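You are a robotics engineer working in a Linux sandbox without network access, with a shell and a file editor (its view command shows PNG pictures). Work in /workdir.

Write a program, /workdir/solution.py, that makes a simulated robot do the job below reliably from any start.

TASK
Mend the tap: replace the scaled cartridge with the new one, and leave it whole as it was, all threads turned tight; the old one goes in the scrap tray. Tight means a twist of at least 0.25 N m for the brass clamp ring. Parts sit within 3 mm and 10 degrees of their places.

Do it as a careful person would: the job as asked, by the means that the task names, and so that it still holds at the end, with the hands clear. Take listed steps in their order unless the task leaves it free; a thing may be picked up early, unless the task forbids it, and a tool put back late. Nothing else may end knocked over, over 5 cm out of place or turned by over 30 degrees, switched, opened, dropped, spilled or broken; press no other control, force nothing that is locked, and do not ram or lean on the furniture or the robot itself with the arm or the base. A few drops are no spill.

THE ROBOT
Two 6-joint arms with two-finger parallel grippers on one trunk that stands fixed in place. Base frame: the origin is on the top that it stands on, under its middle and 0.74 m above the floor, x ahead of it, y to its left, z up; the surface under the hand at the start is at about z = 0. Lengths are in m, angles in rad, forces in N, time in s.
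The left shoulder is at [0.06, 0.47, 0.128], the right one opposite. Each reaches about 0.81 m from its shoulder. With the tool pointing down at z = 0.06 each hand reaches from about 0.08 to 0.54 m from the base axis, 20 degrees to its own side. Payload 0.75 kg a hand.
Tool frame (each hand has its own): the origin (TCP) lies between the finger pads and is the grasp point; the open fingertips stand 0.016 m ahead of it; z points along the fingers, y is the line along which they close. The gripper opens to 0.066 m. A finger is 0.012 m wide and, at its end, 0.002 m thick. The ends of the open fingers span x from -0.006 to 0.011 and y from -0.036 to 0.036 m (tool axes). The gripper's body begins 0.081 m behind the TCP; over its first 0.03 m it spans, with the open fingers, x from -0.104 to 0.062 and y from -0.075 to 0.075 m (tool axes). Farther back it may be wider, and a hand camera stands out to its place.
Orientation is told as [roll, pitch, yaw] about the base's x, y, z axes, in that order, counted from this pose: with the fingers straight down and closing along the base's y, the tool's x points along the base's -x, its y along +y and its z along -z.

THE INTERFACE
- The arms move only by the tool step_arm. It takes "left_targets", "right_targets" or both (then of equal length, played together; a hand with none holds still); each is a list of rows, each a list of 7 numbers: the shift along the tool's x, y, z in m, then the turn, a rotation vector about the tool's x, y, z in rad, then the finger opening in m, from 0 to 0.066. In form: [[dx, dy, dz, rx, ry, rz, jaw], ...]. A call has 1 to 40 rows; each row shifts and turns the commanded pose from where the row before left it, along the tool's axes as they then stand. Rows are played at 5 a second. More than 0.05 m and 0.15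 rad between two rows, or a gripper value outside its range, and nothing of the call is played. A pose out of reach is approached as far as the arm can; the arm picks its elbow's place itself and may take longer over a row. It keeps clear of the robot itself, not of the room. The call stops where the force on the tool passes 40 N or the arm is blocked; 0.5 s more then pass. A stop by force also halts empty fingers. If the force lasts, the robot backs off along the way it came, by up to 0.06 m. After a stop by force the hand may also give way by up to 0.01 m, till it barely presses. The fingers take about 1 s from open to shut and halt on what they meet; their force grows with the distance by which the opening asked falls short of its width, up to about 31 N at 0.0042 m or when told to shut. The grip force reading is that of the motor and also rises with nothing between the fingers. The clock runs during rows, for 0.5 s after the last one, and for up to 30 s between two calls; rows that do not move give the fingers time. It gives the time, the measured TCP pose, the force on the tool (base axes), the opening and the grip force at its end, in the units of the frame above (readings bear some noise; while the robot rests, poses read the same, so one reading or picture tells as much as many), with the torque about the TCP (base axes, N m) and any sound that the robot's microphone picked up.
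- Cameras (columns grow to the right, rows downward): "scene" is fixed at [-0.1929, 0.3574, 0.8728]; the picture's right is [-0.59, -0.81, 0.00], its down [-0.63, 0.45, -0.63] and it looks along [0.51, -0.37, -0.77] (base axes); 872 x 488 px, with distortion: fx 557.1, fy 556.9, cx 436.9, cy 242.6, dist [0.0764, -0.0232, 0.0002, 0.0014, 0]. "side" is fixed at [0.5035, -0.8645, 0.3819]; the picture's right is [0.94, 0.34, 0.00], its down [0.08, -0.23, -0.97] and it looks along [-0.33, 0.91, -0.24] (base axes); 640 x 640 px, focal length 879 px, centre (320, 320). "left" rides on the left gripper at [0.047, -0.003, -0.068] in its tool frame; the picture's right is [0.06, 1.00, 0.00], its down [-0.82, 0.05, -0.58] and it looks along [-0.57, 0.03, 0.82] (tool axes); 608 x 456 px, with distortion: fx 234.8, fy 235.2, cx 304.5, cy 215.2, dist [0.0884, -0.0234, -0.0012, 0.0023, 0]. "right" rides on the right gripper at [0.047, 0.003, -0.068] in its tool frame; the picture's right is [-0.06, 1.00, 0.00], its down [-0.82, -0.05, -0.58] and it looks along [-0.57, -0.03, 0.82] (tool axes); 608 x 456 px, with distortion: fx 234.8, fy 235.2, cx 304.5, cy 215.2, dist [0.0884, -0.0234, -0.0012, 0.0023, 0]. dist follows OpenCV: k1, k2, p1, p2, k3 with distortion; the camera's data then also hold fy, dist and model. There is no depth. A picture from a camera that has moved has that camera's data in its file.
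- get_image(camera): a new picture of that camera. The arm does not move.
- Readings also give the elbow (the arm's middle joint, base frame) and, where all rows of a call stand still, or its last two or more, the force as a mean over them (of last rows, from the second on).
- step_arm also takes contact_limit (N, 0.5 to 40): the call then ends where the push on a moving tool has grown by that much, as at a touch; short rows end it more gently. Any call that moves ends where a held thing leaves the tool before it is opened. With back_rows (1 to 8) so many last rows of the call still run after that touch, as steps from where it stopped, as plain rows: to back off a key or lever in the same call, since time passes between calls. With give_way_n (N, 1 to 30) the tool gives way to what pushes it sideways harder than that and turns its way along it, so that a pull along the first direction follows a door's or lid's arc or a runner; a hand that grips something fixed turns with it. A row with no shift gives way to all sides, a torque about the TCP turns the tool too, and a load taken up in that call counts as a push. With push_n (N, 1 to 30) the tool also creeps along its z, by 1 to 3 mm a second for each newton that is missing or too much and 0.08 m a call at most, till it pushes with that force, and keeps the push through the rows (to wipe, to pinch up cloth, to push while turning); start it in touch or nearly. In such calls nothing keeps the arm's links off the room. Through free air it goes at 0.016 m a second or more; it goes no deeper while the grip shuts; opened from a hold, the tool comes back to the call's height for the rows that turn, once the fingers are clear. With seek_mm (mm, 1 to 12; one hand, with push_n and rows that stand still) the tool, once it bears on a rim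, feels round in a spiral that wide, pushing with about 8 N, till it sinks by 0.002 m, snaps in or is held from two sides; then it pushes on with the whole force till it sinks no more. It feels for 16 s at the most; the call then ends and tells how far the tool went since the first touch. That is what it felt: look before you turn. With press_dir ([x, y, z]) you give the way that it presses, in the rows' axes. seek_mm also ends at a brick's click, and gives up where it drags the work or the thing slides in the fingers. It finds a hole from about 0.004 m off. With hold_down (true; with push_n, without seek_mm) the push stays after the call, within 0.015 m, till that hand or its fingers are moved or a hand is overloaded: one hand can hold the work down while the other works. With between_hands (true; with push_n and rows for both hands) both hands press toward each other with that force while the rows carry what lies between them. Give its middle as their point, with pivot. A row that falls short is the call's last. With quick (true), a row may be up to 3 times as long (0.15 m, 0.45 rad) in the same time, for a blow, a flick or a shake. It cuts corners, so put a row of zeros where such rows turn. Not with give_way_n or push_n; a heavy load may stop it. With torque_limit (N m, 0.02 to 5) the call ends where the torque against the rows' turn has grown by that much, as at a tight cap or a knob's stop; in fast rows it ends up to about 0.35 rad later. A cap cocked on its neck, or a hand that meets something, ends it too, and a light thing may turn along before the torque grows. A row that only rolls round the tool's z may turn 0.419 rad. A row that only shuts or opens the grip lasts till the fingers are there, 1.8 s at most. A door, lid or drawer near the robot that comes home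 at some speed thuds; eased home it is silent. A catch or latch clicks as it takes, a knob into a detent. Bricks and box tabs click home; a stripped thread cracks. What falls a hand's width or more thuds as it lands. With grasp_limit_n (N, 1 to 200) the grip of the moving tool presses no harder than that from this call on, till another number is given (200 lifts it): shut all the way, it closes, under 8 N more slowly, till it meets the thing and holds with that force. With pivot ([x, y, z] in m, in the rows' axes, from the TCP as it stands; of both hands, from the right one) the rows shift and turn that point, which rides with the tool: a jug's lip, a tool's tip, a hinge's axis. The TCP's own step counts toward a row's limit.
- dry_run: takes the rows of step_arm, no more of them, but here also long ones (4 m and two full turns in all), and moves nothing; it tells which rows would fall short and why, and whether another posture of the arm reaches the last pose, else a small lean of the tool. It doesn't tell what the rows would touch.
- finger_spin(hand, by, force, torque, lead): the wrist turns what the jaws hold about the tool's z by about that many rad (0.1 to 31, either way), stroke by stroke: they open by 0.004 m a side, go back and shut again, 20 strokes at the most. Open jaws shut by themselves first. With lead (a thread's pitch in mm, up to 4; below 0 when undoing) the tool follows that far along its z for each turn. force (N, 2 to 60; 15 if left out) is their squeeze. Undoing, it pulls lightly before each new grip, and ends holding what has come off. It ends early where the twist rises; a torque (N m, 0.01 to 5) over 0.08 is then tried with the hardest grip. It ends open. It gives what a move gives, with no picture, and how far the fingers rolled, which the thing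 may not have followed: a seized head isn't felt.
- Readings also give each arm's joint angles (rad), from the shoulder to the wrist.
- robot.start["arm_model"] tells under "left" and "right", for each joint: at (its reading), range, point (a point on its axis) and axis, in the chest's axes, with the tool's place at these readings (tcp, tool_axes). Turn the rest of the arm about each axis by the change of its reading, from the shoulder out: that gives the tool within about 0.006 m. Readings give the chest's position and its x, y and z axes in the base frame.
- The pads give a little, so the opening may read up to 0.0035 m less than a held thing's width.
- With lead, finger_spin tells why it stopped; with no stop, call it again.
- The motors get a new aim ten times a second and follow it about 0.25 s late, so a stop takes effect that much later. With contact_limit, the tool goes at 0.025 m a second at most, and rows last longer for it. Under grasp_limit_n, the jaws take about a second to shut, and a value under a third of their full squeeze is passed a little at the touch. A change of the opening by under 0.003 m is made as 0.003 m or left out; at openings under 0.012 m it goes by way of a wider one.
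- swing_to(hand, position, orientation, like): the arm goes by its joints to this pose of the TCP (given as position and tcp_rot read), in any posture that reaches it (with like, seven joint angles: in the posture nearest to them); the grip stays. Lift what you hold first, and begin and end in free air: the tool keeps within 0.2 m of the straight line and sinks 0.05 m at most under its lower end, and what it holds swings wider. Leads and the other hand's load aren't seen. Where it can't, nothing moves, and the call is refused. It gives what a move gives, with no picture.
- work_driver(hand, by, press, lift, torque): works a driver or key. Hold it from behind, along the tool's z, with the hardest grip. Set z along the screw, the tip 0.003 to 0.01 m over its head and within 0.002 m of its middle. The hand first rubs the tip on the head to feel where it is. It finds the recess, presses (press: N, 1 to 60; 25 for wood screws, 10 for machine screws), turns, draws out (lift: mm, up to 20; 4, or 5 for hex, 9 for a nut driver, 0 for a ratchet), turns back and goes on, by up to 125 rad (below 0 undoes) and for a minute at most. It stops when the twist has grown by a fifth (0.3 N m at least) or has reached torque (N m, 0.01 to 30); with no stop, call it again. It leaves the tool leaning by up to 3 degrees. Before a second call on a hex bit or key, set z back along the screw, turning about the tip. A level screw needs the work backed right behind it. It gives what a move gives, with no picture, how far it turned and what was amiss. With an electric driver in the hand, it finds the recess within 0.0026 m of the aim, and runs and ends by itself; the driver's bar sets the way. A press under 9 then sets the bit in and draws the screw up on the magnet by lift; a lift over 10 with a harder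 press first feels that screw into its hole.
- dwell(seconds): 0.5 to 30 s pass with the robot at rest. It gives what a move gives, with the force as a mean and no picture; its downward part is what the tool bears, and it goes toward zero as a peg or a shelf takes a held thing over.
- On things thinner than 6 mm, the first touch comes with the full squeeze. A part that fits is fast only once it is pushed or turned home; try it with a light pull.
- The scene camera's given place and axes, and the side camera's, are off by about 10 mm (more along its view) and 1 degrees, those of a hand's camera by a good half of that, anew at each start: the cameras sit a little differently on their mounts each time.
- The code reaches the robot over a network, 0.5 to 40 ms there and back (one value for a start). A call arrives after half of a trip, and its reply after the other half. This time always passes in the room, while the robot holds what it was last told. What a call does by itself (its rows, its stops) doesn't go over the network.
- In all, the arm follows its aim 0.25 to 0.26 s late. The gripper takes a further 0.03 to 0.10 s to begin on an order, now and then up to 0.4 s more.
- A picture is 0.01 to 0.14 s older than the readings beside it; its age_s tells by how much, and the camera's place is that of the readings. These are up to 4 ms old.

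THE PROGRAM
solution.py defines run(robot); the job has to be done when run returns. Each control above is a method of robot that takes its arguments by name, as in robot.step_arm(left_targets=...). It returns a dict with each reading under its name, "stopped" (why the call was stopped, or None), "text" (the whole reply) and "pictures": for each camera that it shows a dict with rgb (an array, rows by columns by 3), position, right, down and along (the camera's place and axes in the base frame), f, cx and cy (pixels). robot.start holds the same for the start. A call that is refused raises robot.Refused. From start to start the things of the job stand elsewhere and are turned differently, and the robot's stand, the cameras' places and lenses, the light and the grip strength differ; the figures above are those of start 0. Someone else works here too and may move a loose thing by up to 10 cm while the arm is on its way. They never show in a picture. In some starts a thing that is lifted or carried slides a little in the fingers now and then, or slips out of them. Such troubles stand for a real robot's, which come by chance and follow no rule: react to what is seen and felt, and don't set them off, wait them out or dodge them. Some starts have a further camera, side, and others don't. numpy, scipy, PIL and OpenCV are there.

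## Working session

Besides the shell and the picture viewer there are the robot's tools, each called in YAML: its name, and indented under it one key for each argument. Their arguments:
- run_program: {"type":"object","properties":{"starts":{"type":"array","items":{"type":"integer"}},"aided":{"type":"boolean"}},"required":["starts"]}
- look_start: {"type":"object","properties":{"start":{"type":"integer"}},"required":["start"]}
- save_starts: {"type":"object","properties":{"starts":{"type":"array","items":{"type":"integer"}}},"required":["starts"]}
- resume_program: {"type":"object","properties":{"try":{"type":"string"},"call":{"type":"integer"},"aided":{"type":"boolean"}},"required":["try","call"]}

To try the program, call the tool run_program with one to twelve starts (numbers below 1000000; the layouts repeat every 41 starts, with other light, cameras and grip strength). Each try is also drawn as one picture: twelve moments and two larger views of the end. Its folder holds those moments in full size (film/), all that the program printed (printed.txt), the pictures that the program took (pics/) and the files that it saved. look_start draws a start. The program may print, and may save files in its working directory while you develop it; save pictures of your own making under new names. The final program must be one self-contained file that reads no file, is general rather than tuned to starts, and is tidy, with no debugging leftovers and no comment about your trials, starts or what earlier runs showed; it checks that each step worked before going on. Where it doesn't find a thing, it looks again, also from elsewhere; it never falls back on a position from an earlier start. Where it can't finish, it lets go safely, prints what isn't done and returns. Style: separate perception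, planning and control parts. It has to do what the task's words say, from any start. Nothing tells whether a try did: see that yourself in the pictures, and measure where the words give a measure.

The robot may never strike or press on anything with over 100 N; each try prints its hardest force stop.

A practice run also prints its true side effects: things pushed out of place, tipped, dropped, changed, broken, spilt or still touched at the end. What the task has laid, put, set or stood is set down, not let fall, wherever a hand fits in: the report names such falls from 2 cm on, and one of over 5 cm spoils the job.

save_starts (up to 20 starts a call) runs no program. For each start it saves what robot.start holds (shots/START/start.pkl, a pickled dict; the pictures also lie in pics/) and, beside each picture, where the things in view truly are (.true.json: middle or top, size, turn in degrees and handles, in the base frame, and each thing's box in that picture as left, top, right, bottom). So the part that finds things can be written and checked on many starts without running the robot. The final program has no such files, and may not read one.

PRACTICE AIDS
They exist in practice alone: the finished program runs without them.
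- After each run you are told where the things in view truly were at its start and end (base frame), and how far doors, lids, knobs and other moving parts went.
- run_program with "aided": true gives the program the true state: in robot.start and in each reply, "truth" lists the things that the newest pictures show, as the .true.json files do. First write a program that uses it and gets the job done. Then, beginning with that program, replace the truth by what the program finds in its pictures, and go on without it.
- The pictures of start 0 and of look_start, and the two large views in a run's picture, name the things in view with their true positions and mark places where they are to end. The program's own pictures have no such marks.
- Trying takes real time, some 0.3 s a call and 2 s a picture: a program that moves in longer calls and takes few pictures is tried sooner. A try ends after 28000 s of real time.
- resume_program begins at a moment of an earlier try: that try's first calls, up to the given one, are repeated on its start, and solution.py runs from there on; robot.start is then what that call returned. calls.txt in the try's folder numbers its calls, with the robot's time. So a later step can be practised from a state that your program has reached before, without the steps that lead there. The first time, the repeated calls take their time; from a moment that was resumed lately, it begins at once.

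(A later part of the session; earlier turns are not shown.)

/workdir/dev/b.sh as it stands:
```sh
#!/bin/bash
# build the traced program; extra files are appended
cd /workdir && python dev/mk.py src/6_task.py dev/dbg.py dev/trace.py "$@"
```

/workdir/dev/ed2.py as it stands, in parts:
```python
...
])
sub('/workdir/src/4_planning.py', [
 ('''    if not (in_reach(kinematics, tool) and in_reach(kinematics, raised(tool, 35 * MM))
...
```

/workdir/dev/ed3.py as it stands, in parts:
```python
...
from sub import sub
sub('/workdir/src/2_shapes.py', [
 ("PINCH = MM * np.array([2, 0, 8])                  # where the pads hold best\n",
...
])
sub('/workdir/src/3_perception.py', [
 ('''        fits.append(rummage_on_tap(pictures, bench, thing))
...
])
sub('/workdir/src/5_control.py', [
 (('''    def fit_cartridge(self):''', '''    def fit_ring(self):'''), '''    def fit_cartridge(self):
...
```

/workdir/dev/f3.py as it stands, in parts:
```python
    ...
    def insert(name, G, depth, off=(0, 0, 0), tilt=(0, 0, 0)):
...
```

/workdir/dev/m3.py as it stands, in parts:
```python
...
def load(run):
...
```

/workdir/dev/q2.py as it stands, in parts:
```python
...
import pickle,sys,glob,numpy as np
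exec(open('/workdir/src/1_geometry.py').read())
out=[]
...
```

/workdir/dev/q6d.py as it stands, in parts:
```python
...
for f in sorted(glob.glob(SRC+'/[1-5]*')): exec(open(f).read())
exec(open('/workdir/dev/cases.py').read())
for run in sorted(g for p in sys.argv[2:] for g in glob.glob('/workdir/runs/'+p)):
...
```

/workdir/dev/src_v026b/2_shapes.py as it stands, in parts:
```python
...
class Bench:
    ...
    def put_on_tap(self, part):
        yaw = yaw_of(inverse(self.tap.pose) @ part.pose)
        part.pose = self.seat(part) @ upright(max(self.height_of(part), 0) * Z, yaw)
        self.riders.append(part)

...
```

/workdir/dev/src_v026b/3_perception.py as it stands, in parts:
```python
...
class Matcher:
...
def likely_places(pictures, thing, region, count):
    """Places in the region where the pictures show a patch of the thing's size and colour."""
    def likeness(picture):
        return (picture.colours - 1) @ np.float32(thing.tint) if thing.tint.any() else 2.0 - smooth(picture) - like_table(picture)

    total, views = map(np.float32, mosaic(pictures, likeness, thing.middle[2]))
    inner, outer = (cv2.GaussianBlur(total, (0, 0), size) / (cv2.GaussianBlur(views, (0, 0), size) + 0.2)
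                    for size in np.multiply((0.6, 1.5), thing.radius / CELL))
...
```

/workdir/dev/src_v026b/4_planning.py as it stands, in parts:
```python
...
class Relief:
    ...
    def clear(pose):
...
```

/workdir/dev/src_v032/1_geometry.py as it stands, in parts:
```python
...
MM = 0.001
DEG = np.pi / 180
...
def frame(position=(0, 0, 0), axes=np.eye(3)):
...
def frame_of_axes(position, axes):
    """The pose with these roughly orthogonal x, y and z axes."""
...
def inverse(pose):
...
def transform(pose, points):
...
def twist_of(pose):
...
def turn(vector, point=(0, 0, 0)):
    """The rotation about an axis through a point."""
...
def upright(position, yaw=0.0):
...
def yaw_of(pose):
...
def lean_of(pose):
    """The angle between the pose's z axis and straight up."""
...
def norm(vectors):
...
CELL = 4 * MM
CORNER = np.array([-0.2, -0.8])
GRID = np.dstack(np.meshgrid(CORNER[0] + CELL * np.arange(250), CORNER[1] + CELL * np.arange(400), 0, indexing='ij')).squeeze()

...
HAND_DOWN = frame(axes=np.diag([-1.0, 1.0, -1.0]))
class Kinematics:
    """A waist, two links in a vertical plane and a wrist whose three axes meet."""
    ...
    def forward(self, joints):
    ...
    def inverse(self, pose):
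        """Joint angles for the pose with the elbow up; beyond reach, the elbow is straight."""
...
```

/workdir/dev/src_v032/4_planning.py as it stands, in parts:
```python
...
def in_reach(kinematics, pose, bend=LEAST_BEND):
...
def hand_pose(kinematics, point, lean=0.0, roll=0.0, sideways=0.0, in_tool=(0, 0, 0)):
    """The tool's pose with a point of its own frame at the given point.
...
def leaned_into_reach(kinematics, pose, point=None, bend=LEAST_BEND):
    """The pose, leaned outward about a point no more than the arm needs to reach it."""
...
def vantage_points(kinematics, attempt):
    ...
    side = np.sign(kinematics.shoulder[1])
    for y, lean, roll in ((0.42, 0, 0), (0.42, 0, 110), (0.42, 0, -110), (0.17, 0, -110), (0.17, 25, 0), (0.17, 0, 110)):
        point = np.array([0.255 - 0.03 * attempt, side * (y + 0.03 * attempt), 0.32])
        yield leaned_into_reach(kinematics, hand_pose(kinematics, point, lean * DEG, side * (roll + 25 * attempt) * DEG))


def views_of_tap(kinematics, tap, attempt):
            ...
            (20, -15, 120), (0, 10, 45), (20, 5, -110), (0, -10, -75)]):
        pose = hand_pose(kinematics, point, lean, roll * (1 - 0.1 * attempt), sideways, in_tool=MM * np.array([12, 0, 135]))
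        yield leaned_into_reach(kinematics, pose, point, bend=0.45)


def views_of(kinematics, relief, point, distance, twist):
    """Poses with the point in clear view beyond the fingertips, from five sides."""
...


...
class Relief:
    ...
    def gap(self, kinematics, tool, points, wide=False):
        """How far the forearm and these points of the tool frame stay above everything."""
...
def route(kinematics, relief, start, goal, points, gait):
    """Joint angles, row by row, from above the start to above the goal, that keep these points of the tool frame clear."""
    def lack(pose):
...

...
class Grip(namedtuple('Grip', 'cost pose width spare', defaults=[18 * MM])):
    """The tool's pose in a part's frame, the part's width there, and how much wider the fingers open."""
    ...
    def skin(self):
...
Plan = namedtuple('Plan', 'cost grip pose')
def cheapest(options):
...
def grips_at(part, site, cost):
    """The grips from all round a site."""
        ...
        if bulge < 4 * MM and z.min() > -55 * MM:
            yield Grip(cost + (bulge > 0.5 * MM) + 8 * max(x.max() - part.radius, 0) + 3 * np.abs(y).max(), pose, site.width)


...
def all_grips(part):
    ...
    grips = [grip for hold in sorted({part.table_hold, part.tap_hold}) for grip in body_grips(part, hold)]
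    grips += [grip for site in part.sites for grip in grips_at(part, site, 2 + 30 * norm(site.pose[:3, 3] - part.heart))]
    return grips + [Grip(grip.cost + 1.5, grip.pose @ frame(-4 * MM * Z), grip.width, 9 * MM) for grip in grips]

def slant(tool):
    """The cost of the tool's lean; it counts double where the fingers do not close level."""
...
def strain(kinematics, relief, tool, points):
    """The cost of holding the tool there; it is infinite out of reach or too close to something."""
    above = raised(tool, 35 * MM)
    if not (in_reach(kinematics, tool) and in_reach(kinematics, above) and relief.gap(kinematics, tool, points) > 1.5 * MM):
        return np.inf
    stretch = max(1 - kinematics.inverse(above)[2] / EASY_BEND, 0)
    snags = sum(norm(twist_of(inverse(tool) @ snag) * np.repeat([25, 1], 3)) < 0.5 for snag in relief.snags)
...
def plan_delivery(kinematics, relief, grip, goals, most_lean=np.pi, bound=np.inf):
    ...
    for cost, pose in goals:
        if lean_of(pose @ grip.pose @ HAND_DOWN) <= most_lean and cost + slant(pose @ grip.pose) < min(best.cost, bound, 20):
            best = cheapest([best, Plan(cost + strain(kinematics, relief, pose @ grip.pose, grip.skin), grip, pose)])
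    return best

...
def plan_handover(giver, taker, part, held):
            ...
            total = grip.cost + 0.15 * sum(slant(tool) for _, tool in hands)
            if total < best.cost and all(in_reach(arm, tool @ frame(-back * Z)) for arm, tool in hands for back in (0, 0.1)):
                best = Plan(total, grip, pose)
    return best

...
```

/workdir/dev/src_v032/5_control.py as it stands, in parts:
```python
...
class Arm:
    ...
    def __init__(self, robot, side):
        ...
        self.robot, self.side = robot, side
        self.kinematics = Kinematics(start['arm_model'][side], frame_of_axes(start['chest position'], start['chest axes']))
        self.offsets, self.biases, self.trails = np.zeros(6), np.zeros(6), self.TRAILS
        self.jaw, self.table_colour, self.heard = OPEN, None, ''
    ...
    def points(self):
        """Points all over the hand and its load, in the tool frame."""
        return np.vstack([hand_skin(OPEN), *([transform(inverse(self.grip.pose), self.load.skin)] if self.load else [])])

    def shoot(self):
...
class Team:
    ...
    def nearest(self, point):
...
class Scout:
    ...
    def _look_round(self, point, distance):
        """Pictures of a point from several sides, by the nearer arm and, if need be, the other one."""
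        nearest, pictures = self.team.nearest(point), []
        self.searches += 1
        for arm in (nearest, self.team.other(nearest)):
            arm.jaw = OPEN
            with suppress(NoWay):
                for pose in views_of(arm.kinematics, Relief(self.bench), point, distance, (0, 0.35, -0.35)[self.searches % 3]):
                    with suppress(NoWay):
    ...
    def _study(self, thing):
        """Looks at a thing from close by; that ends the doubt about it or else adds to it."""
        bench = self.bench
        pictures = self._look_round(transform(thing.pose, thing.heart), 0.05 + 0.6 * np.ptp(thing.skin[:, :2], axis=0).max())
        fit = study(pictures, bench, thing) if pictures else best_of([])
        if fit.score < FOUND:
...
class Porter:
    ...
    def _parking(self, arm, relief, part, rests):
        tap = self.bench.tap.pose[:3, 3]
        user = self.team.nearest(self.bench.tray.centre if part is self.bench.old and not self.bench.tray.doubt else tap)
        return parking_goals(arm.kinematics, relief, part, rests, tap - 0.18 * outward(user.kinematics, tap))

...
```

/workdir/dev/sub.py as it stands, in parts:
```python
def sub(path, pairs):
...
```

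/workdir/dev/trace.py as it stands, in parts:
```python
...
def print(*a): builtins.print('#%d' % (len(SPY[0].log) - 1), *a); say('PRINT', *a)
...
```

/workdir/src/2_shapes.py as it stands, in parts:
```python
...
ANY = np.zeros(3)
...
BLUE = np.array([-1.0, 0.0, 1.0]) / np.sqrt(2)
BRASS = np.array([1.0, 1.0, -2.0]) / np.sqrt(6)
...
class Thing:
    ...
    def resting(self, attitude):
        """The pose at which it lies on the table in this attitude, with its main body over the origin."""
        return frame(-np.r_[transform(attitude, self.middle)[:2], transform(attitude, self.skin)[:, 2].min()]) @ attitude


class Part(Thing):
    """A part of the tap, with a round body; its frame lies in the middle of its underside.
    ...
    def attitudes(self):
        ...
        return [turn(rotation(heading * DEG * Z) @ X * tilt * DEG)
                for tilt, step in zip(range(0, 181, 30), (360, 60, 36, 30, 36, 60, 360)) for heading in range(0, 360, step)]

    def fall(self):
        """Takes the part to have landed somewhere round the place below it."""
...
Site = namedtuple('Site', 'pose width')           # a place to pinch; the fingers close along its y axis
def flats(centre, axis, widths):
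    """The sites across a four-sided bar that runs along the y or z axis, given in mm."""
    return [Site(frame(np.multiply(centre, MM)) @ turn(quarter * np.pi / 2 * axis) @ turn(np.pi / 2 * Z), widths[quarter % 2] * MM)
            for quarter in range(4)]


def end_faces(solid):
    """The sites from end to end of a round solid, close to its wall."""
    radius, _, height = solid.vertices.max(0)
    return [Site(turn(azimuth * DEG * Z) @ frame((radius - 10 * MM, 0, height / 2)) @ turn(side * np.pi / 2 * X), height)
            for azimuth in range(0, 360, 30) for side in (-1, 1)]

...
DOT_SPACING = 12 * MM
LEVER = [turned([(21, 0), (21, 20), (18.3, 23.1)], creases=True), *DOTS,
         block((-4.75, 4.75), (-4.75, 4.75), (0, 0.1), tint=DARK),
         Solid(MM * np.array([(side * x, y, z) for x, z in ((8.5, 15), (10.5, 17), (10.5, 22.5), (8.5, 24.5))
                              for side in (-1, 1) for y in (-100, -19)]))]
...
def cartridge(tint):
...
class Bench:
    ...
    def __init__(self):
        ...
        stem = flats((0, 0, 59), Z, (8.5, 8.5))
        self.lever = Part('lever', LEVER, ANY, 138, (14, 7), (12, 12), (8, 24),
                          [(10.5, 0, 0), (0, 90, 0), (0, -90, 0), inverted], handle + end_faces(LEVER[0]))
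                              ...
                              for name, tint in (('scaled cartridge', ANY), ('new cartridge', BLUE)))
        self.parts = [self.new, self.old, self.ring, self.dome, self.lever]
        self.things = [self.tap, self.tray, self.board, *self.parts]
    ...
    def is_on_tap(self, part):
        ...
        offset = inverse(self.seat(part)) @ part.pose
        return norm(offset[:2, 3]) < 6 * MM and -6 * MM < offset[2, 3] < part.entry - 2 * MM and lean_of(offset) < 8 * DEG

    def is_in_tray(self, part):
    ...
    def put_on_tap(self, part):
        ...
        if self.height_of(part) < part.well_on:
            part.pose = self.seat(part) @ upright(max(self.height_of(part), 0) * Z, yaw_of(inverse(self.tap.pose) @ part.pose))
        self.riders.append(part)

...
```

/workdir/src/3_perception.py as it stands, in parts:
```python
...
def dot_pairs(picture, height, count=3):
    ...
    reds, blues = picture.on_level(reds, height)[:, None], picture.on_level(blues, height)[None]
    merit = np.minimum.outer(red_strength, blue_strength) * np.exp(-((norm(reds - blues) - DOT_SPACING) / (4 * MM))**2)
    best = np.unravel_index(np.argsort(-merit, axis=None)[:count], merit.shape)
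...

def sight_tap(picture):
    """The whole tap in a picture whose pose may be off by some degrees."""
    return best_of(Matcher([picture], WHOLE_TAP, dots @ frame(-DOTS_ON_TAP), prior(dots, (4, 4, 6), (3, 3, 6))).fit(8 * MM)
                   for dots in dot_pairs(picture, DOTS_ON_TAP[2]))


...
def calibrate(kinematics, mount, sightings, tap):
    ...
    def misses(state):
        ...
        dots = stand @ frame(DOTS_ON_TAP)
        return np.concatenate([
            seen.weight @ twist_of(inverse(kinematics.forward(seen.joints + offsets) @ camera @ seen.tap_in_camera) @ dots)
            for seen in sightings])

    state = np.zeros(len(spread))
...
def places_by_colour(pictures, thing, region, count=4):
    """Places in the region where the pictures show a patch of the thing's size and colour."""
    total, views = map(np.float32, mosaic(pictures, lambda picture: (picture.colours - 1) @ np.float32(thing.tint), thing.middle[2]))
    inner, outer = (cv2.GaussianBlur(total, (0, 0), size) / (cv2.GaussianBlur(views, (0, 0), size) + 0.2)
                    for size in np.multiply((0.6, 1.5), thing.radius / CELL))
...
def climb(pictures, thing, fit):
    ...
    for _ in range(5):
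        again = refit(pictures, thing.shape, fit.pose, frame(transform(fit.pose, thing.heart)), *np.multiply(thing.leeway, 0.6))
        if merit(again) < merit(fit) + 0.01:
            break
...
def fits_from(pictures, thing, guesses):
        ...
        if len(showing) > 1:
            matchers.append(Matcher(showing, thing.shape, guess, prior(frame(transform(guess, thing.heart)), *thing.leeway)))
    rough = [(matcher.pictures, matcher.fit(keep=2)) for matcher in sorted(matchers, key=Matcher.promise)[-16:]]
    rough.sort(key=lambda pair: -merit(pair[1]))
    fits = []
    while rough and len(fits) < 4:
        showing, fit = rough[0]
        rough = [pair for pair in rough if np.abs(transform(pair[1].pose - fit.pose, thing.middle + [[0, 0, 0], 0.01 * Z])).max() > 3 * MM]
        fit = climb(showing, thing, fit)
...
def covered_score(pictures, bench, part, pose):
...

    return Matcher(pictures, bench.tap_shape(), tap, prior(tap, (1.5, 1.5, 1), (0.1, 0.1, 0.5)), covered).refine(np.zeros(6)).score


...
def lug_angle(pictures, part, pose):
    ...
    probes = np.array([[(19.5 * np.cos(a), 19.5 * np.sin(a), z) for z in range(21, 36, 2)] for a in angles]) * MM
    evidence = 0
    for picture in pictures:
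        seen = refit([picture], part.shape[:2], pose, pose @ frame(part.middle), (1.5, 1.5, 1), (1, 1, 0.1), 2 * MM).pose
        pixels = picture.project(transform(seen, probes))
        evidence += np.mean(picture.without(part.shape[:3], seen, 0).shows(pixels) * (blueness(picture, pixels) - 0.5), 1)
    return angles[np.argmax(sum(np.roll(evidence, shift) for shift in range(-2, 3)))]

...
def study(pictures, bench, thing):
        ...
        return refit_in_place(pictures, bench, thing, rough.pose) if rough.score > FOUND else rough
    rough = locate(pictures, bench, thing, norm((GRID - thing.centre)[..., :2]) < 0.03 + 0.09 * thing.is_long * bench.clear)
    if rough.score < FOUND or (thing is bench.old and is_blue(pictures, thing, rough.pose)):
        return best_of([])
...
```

```bash
cd /workdir && cat > /tmp/e2.py <<'EOF'
import sys; sys.path.insert(0,'/workdir/dev')
from sub import sub
sub('/workdir/src/1_geometry.py',[
("GRID = np.dstack(np.meshgrid(CORNER[0] + CELL * np.arange(250), CORNER[1] + CELL * np.arange(400), 0, indexing='ij')).squeeze()",
 "GRID = np.dstack([*np.indices((250, 400)), np.zeros((250, 400))]) * CELL + [*CORNER, 0]")])
sub('/workdir/src/2_shapes.py',[
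("""        return frame(-np.r_[transform(attitude, self.middle)[:2], transform(attitude, self.skin)[:, 2].min()]) @ attitude
""","""        lowest = transform(attitude, self.skin)[:, 2].min()
        return frame(-np.r_[transform(attitude, self.middle)[:2], lowest]) @ attitude
"""),
("""                for tilt, step in zip(range(0, 181, 30), (360, 60, 36, 30, 36, 60, 360)) for heading in range(0, 360, step)]
""","""                for tilt, step in zip(range(0, 181, 30), (360, 60, 36, 30, 36, 60, 360))
                for heading in range(0, 360, step)]
"""),
("""    return [Site(frame(np.multiply(centre, MM)) @ turn(quarter * np.pi / 2 * axis) @ turn(np.pi / 2 * Z), widths[quarter % 2] * MM)
            for quarter in range(4)]
""","""    return [Site(frame(np.multiply(centre, MM)) @ turn(quarter * np.pi / 2 * axis) @ turn(np.pi / 2 * Z),
                 widths[quarter % 2] * MM) for quarter in range(4)]
"""),
("""    return [Site(turn(azimuth * DEG * Z) @ frame((radius - 10 * MM, 0, height / 2)) @ turn(side * np.pi / 2 * X), height)
""","""    near_wall = frame((radius - 10 * MM, 0, height / 2))
    return [Site(turn(azimuth * DEG * Z) @ near_wall @ turn(side * np.pi / 2 * X), height)
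"""),
(("        self.lever = Part('lever'","        self.parts = "),
"""        self.lever = Part('lever', LEVER, ANY, seat=138, slide=(14, 7), holds=(12, 12), forces=(8, 24),
                          tilts=[(10.5, 0, 0), (0, 90, 0), (0, -90, 0), inverted], sites=handle + end_faces(LEVER[0]))
        self.dome = Part('dome', DOME, ANY, seat=98, slide=(27, 7), holds=(16, 16), forces=(8, 24),
                         tilts=[standing, lying, inverted], sites=end_faces(DOME[0]))
        self.ring = Part('clamp ring', RING, BRASS, seat=101, slide=(12, 7), holds=(13, 13), forces=(8, 12),
                         tilts=[standing, lying, inverted], sites=end_faces(RING[0]))
        self.old, self.new = (Part(name, cartridge(tint), tint, seat=84, slide=(26, 18), holds=(22, 37),
                                   forces=(12, 28), tilts=[standing, lying], sites=stem)
                              for name, tint in (('scaled cartridge', ANY), ('new cartridge', BLUE)))
"""),
("""        return norm(offset[:2, 3]) < 6 * MM and -6 * MM < offset[2, 3] < part.entry - 2 * MM and lean_of(offset) < 8 * DEG
""","""        return (norm(offset[:2, 3]) < 6 * MM and -6 * MM < offset[2, 3] < part.entry - 2 * MM
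                and lean_of(offset) < 8 * DEG)
"""),
("""            part.pose = self.seat(part) @ upright(max(self.height_of(part), 0) * Z, yaw_of(inverse(self.tap.pose) @ part.pose))
""","""            yaw = yaw_of(inverse(self.tap.pose) @ part.pose)
            part.pose = self.seat(part) @ upright(max(self.height_of(part), 0) * Z, yaw)
""")])
sub('/workdir/src/3_perception.py',[
(("    merit = np.minimum.outer","def sight_tap"),
"""    spacing_fit = np.exp(-((norm(reds - blues) - DOT_SPACING) / (4 * MM))**2)
    odds = np.minimum.outer(red_strength, blue_strength) * spacing_fit
    best = np.unravel_index(np.argsort(-odds, axis=None)[:count], odds.shape)
    return [upright(middle, np.arctan2(span[1], span[0]))
            for middle, span, value in zip((reds + blues)[best] / 2, (blues - reds)[best], odds[best]) if value > 0.008]


"""),
("""    return best_of(Matcher([picture], WHOLE_TAP, dots @ frame(-DOTS_ON_TAP), prior(dots, (4, 4, 6), (3, 3, 6))).fit(8 * MM)
                   for dots in dot_pairs(picture, DOTS_ON_TAP[2]))
""","""    matchers = [Matcher([picture], WHOLE_TAP, dots @ frame(-DOTS_ON_TAP), prior(dots, (4, 4, 6), (3, 3, 6)))
                for dots in dot_pairs(picture, DOTS_ON_TAP[2])]
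    return best_of(matcher.fit(8 * MM) for matcher in matchers)
"""),
("""        return np.concatenate([
            seen.weight @ twist_of(inverse(kinematics.forward(seen.joints + offsets) @ camera @ seen.tap_in_camera) @ dots)
            for seen in sightings])
""","""        poses = [kinematics.forward(seen.joints + offsets) @ camera @ seen.tap_in_camera for seen in sightings]
        return np.concatenate([seen.weight @ twist_of(inverse(pose) @ dots) for seen, pose in zip(sightings, poses)])
"""),
("""    total, views = map(np.float32, mosaic(pictures, lambda picture: (picture.colours - 1) @ np.float32(thing.tint), thing.middle[2]))
""","""    def likeness(picture):
        return (picture.colours - 1) @ np.float32(thing.tint)

    total, views = map(np.float32, mosaic(pictures, likeness, thing.middle[2]))
"""),
("""        again = refit(pictures, thing.shape, fit.pose, frame(transform(fit.pose, thing.heart)), *np.multiply(thing.leeway, 0.6))
""","""        pivot = frame(transform(fit.pose, thing.heart))
        again = refit(pictures, thing.shape, fit.pose, pivot, *np.multiply(thing.leeway, 0.6))
"""),
("""            matchers.append(Matcher(showing, thing.shape, guess, prior(frame(transform(guess, thing.heart)), *thing.leeway)))
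""","""            belief = prior(frame(transform(guess, thing.heart)), *thing.leeway)
            matchers.append(Matcher(showing, thing.shape, guess, belief))
"""),
("""    fits = []
    while rough and len(fits) < 4:
""","""    fits, axis = [], thing.middle + [[0, 0, 0], 0.01 * Z]
    while rough and len(fits) < 4:
"""),
("transform(pair[1].pose - fit.pose, thing.middle + [[0, 0, 0], 0.01 * Z])","transform(pair[1].pose - fit.pose, axis)"),
("""    return Matcher(pictures, bench.tap_shape(), tap, prior(tap, (1.5, 1.5, 1), (0.1, 0.1, 0.5)), covered).refine(np.zeros(6)).score
""","""    belief = prior(tap, (1.5, 1.5, 1), (0.1, 0.1, 0.5))
    return Matcher(pictures, bench.tap_shape(), tap, belief, covered).refine(np.zeros(6)).score
"""),
("""    evidence = 0
    for picture in pictures:
        seen = refit([picture], part.shape[:2], pose, pose @ frame(part.middle), (1.5, 1.5, 1), (1, 1, 0.1), 2 * MM).pose
        pixels = picture.project(transform(seen, probes))
        evidence += np.mean(picture.without(part.shape[:3], seen, 0).shows(pixels) * (blueness(picture, pixels) - 0.5), 1)
""","""    evidence, pivot = 0, pose @ frame(part.middle)
    for picture in pictures:
        seen = refit([picture], part.shape[:2], pose, pivot, (1.5, 1.5, 1), (1, 1, 0.1), 2 * MM).pose
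        pixels = picture.project(transform(seen, probes))
        beside_body = picture.without(part.shape[:3], seen, 0).shows(pixels)
        evidence += np.mean(beside_body * (blueness(picture, pixels) - 0.5), 1)
"""),
("""    rough = locate(pictures, bench, thing, norm((GRID - thing.centre)[..., :2]) < 0.03 + 0.09 * thing.is_long * bench.clear)
""","""    reach = 0.03 + 0.09 * thing.is_long * bench.clear
    rough = locate(pictures, bench, thing, norm((GRID - thing.centre)[..., :2]) < reach)
""")])
sub('/workdir/src/4_planning.py',[
("""    for y, lean, roll in ((0.42, 0, 0), (0.42, 0, 110), (0.42, 0, -110), (0.17, 0, -110), (0.17, 25, 0), (0.17, 0, 110)):
""","""    for y, lean, roll in ((0.42, 0, 0), (0.42, 0, 110), (0.42, 0, -110),
                          (0.17, 0, -110), (0.17, 25, 0), (0.17, 0, 110)):
"""),
("""        yield leaned_into_reach(kinematics, hand_pose(kinematics, point, lean * DEG, side * (roll + 25 * attempt) * DEG))
""","""        pose = hand_pose(kinematics, point, lean * DEG, side * (roll + 25 * attempt) * DEG)
        yield leaned_into_reach(kinematics, pose)
"""),
("sideways, in_tool=MM * np.array([12, 0, 135]))","sideways, in_tool=(0.012, 0, 0.135))"),
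('"""Joint angles, row by row, from above the start to above the goal, that keep these points of the tool frame clear."""',
 '"""Joint angles, row by row, from above the start to above the goal, that keep the tool\'s points clear."""'),
("""            yield Grip(cost + (bulge > 0.5 * MM) + 8 * max(x.max() - part.radius, 0) + 3 * np.abs(y).max(), pose, site.width)
""","""            overhang = 8 * max(x.max() - part.radius, 0) + 3 * np.abs(y).max()
            yield Grip(cost + (bulge > 0.5 * MM) + overhang, pose, site.width)
"""),
("""    grips += [grip for site in part.sites for grip in grips_at(part, site, 2 + 30 * norm(site.pose[:3, 3] - part.heart))]
""","""    for site in part.sites:
        grips += grips_at(part, site, 2 + 30 * norm(site.pose[:3, 3] - part.heart))
"""),
("""    if not (in_reach(kinematics, tool) and in_reach(kinematics, above) and relief.gap(kinematics, tool, points) > 1.5 * MM):
""","""    if not (in_reach(kinematics, tool) and in_reach(kinematics, above)
            and relief.gap(kinematics, tool, points) > 1.5 * MM):
"""),
("""        if lean_of(pose @ grip.pose @ HAND_DOWN) <= most_lean and cost + slant(pose @ grip.pose) < min(best.cost, bound, 20):
            best = cheapest([best, Plan(cost + strain(kinematics, relief, pose @ grip.pose, grip.skin), grip, pose)])
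""","""        tool = pose @ grip.pose
        if lean_of(tool @ HAND_DOWN) <= most_lean and cost + slant(tool) < min(best.cost, bound, 20):
            best = cheapest([best, Plan(cost + strain(kinematics, relief, tool, grip.skin), grip, pose)])
"""),
("""            if total < best.cost and all(in_reach(arm, tool @ frame(-back * Z)) for arm, tool in hands for back in (0, 0.1)):
""","""            if total < best.cost and all(in_reach(arm, tool @ frame(-back * Z))
                                         for arm, tool in hands for back in (0, 0.1)):
""")])
sub('/workdir/src/5_control.py',[
("""        self.kinematics = Kinematics(start['arm_model'][side], frame_of_axes(start['chest position'], start['chest axes']))
""","""        chest = frame_of_axes(start['chest position'], start['chest axes'])
        self.kinematics = Kinematics(start['arm_model'][side], chest)
"""),
("""        return np.vstack([hand_skin(OPEN), *([transform(inverse(self.grip.pose), self.load.skin)] if self.load else [])])
""","""        if not self.load:
            return hand_skin(OPEN)
        return np.vstack([hand_skin(OPEN), transform(inverse(self.grip.pose), self.load.skin)])
"""),
("""        self.searches += 1
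        for arm in""","""        self.searches += 1
        twist = (0, 0.35, -0.35)[self.searches % 3]
        for arm in"""),
("point, distance, (0, 0.35, -0.35)[self.searches % 3]):","point, distance, twist):"),
("""        bench = self.bench
        pictures = self._look_round(transform(thing.pose, thing.heart), 0.05 + 0.6 * np.ptp(thing.skin[:, :2], axis=0).max())
""","""        bench, size = self.bench, np.ptp(thing.skin[:, :2], axis=0).max()
        pictures = self._look_round(transform(thing.pose, thing.heart), 0.05 + 0.6 * size)
"""),
("""        tap = self.bench.tap.pose[:3, 3]
        user = self.team.nearest(self.bench.tray.centre if part is self.bench.old and not self.bench.tray.doubt else tap)
""","""        tap, tray = self.bench.tap.pose[:3, 3], self.bench.tray
        user = self.team.nearest(tray.centre if part is self.bench.old and not tray.doubt else tap)
""")])
EOF
cat dev/sub.py; python /tmp/e2.py && python dev/mk.py && awk 'length>120{print FILENAME":"FNR": "length": "$0}' src/*; python - <<'EOF'
import numpy as np
a={};b={}
exec(open('/workdir/src/1_geometry.py').read(),a); exec(open('/workdir/dev/src_v032/1_geometry.py').read(),b)
print(a['GRID'].shape,b['GRID'].shape,np.abs(a['GRID']-b['GRID']).max())
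exec(open('/workdir/solution.py').read(),a); B=a['Bench'](); print([len(a['all_grips'](p)) for p in B.parts])
EOF
diff dev/src_v032/2_shapes.py src/2_shapes.py | head -80; sed -n 270,290p src/3*
```

```text
def sub(path, pairs):
    s=open(path).read()
    for a,b in pairs:
        if isinstance(a,tuple):
            i=s.index(a[0]); j=s.index(a[1],i) if a[1] else len(s); s=s[:i]+b+s[j:]
        else:
            assert s.count(a)==1,(s.count(a),a); s=s.replace(a,b)
    open(path,'w').write(s)
2225 lines
(250, 400, 3) (250, 400, 3) 0.0
[3464, 3464, 3456, 3456, 2676]
26c26
<     """A convex solid. One that is not traced only hides what lies behind it."""
---
>     """A convex solid. One that is not traced only hides what lies behind it; a window shows that instead."""
28,29c28,30
<     def __init__(self, vertices, tint=ANY, creases=False, traced=True):
<         self.vertices, self.tint, self.creases, self.traced = np.array(vertices, float), tint, creases, traced
---
>     def __init__(self, vertices, tint=ANY, creases=False, traced=True, window=False):
>         self.vertices, self.tint = np.array(vertices, float), tint
>         self.creases, self.traced, self.window = creases, traced, window
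72,73c73,74
<     hidden = np.any([solid.hides(outline.points, eye) & (owners != index) for index, solid in enumerate(shape)], 0)
<     return outline.only(~hidden)
---
>     behind = np.array([solid.hides(outline.points, eye) & (owners != index) for index, solid in enumerate(shape)])
>     return outline.only(~behind.any(0) | behind[[solid.window for solid in shape]].any(0))
134c135,136
<         return frame(-np.r_[transform(attitude, self.middle)[:2], transform(attitude, self.skin)[:, 2].min()]) @ attitude
---
>         lowest = transform(attitude, self.skin)[:, 2].min()
>         return frame(-np.r_[transform(attitude, self.middle)[:2], lowest]) @ attitude
159c161,162
<                 for tilt, step in zip(range(0, 181, 30), (360, 60, 36, 30, 36, 60, 360)) for heading in range(0, 360, step)]
---
>                 for tilt, step in zip(range(0, 181, 30), (360, 60, 36, 30, 36, 60, 360))
>                 for heading in range(0, 360, step)]
171,172c174,175
<     return [Site(frame(np.multiply(centre, MM)) @ turn(quarter * np.pi / 2 * axis) @ turn(np.pi / 2 * Z), widths[quarter % 2] * MM)
<             for quarter in range(4)]
---
>     return [Site(frame(np.multiply(centre, MM)) @ turn(quarter * np.pi / 2 * axis) @ turn(np.pi / 2 * Z),
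>                  widths[quarter % 2] * MM) for quarter in range(4)]
178c181,182
<     return [Site(turn(azimuth * DEG * Z) @ frame((radius - 10 * MM, 0, height / 2)) @ turn(side * np.pi / 2 * X), height)
---
>     near_wall = frame((radius - 10 * MM, 0, height / 2))
>     return [Site(turn(azimuth * DEG * Z) @ near_wall @ turn(side * np.pi / 2 * X), height)
195c199
< RING = [turned([(25, 0), (25, 24)], creases=True), disc(11.7, 24.1), disc(21, 0)]
---
> RING = [turned([(25.1, 0), (24.8, 24)], creases=True), disc(12.1, 24.1), disc(22.4, 0, window=True)]
248,252c252,259
<         self.lever = Part('lever', LEVER, ANY, 138, (14, 7), (12, 12), (8, 24),
<                           [(10.5, 0, 0), (0, 90, 0), (0, -90, 0), inverted], handle + end_faces(LEVER[0]))
<         self.dome = Part('dome', DOME, ANY, 98, (27, 7), (16, 16), (8, 24), [standing, lying, inverted], end_faces(DOME[0]))
<         self.ring = Part('clamp ring', RING, BRASS, 101, (12, 7), (13, 13), (8, 12), [standing, lying, inverted], end_faces(RING[0]))
<         self.old, self.new = (Part(name, cartridge(tint), tint, 84, (26, 18), (22, 37), (12, 28), [standing, lying], stem)
---
>         self.lever = Part('lever', LEVER, ANY, seat=138, slide=(14, 7), holds=(12, 12), forces=(8, 24),
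>                           tilts=[(10.5, 0, 0), (0, 90, 0), (0, -90, 0), inverted], sites=handle + end_faces(LEVER[0]))
>         self.dome = Part('dome', DOME, ANY, seat=98, slide=(27, 7), holds=(16, 16), forces=(8, 24),
>                          tilts=[standing, lying, inverted], sites=end_faces(DOME[0]))
>         self.ring = Part('clamp ring', RING, BRASS, seat=101, slide=(12, 7), holds=(13, 13), forces=(8, 12),
>                          tilts=[standing, lying, inverted], sites=end_faces(RING[0]))
>         self.old, self.new = (Part(name, cartridge(tint), tint, seat=84, slide=(26, 18), holds=(22, 37),
>                                    forces=(12, 28), tilts=[standing, lying], sites=stem)
271c278,279
<         return norm(offset[:2, 3]) < 6 * MM and -6 * MM < offset[2, 3] < part.entry - 2 * MM and lean_of(offset) < 8 * DEG
---
>         return (norm(offset[:2, 3]) < 6 * MM and -6 * MM < offset[2, 3] < part.entry - 2 * MM
>                 and lean_of(offset) < 8 * DEG)
279c287,288
<             part.pose = self.seat(part) @ upright(max(self.height_of(part), 0) * Z, yaw_of(inverse(self.tap.pose) @ part.pose))
---
>             yaw = yaw_of(inverse(self.tap.pose) @ part.pose)
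>             part.pose = self.seat(part) @ upright(max(self.height_of(part), 0) * Z, yaw)
    """Level poses at which the lever's red and blue dot may lie, the likeliest first."""
    (reds, red_strength), (blues, blue_strength) = spots(picture, RED), spots(picture, BLUE)
    if not len(reds) or not len(blues):
        return []
    reds, blues = picture.on_level(reds, height)[:, None], picture.on_level(blues, height)[None]
    spacing_fit = np.exp(-((norm(reds - blues) - DOT_SPACING) / (4 * MM))**2)
    odds = np.minimum.outer(red_strength, blue_strength) * spacing_fit
    best = np.unravel_index(np.argsort(-odds, axis=None)[:count], odds.shape)
    return [upright(middle, np.arctan2(span[1], span[0]))
            for middle, span, value in zip((reds + blues)[best] / 2, (blues - reds)[best], odds[best]) if value > 0.008]


def sight_tap(picture):
    """The whole tap in a picture whose pose may be off by some degrees."""
    matchers = [Matcher([picture], WHOLE_TAP, dots @ frame(-DOTS_ON_TAP), prior(dots, (4, 4, 6), (3, 3, 6)))
                for dots in dot_pairs(picture, DOTS_ON_TAP[2])]
    return best_of(matcher.fit(8 * MM) for matcher in matchers)


Sighting = namedtuple('Sighting', 'joints tap_in_camera weight')
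```

```bash
cd /workdir && dev/b.sh && df -h /workdir | tail -1 && du -sh runs
```

```text
2355 lines
/dev/vda        252G   14G   68G  17% /
12G	runs
```

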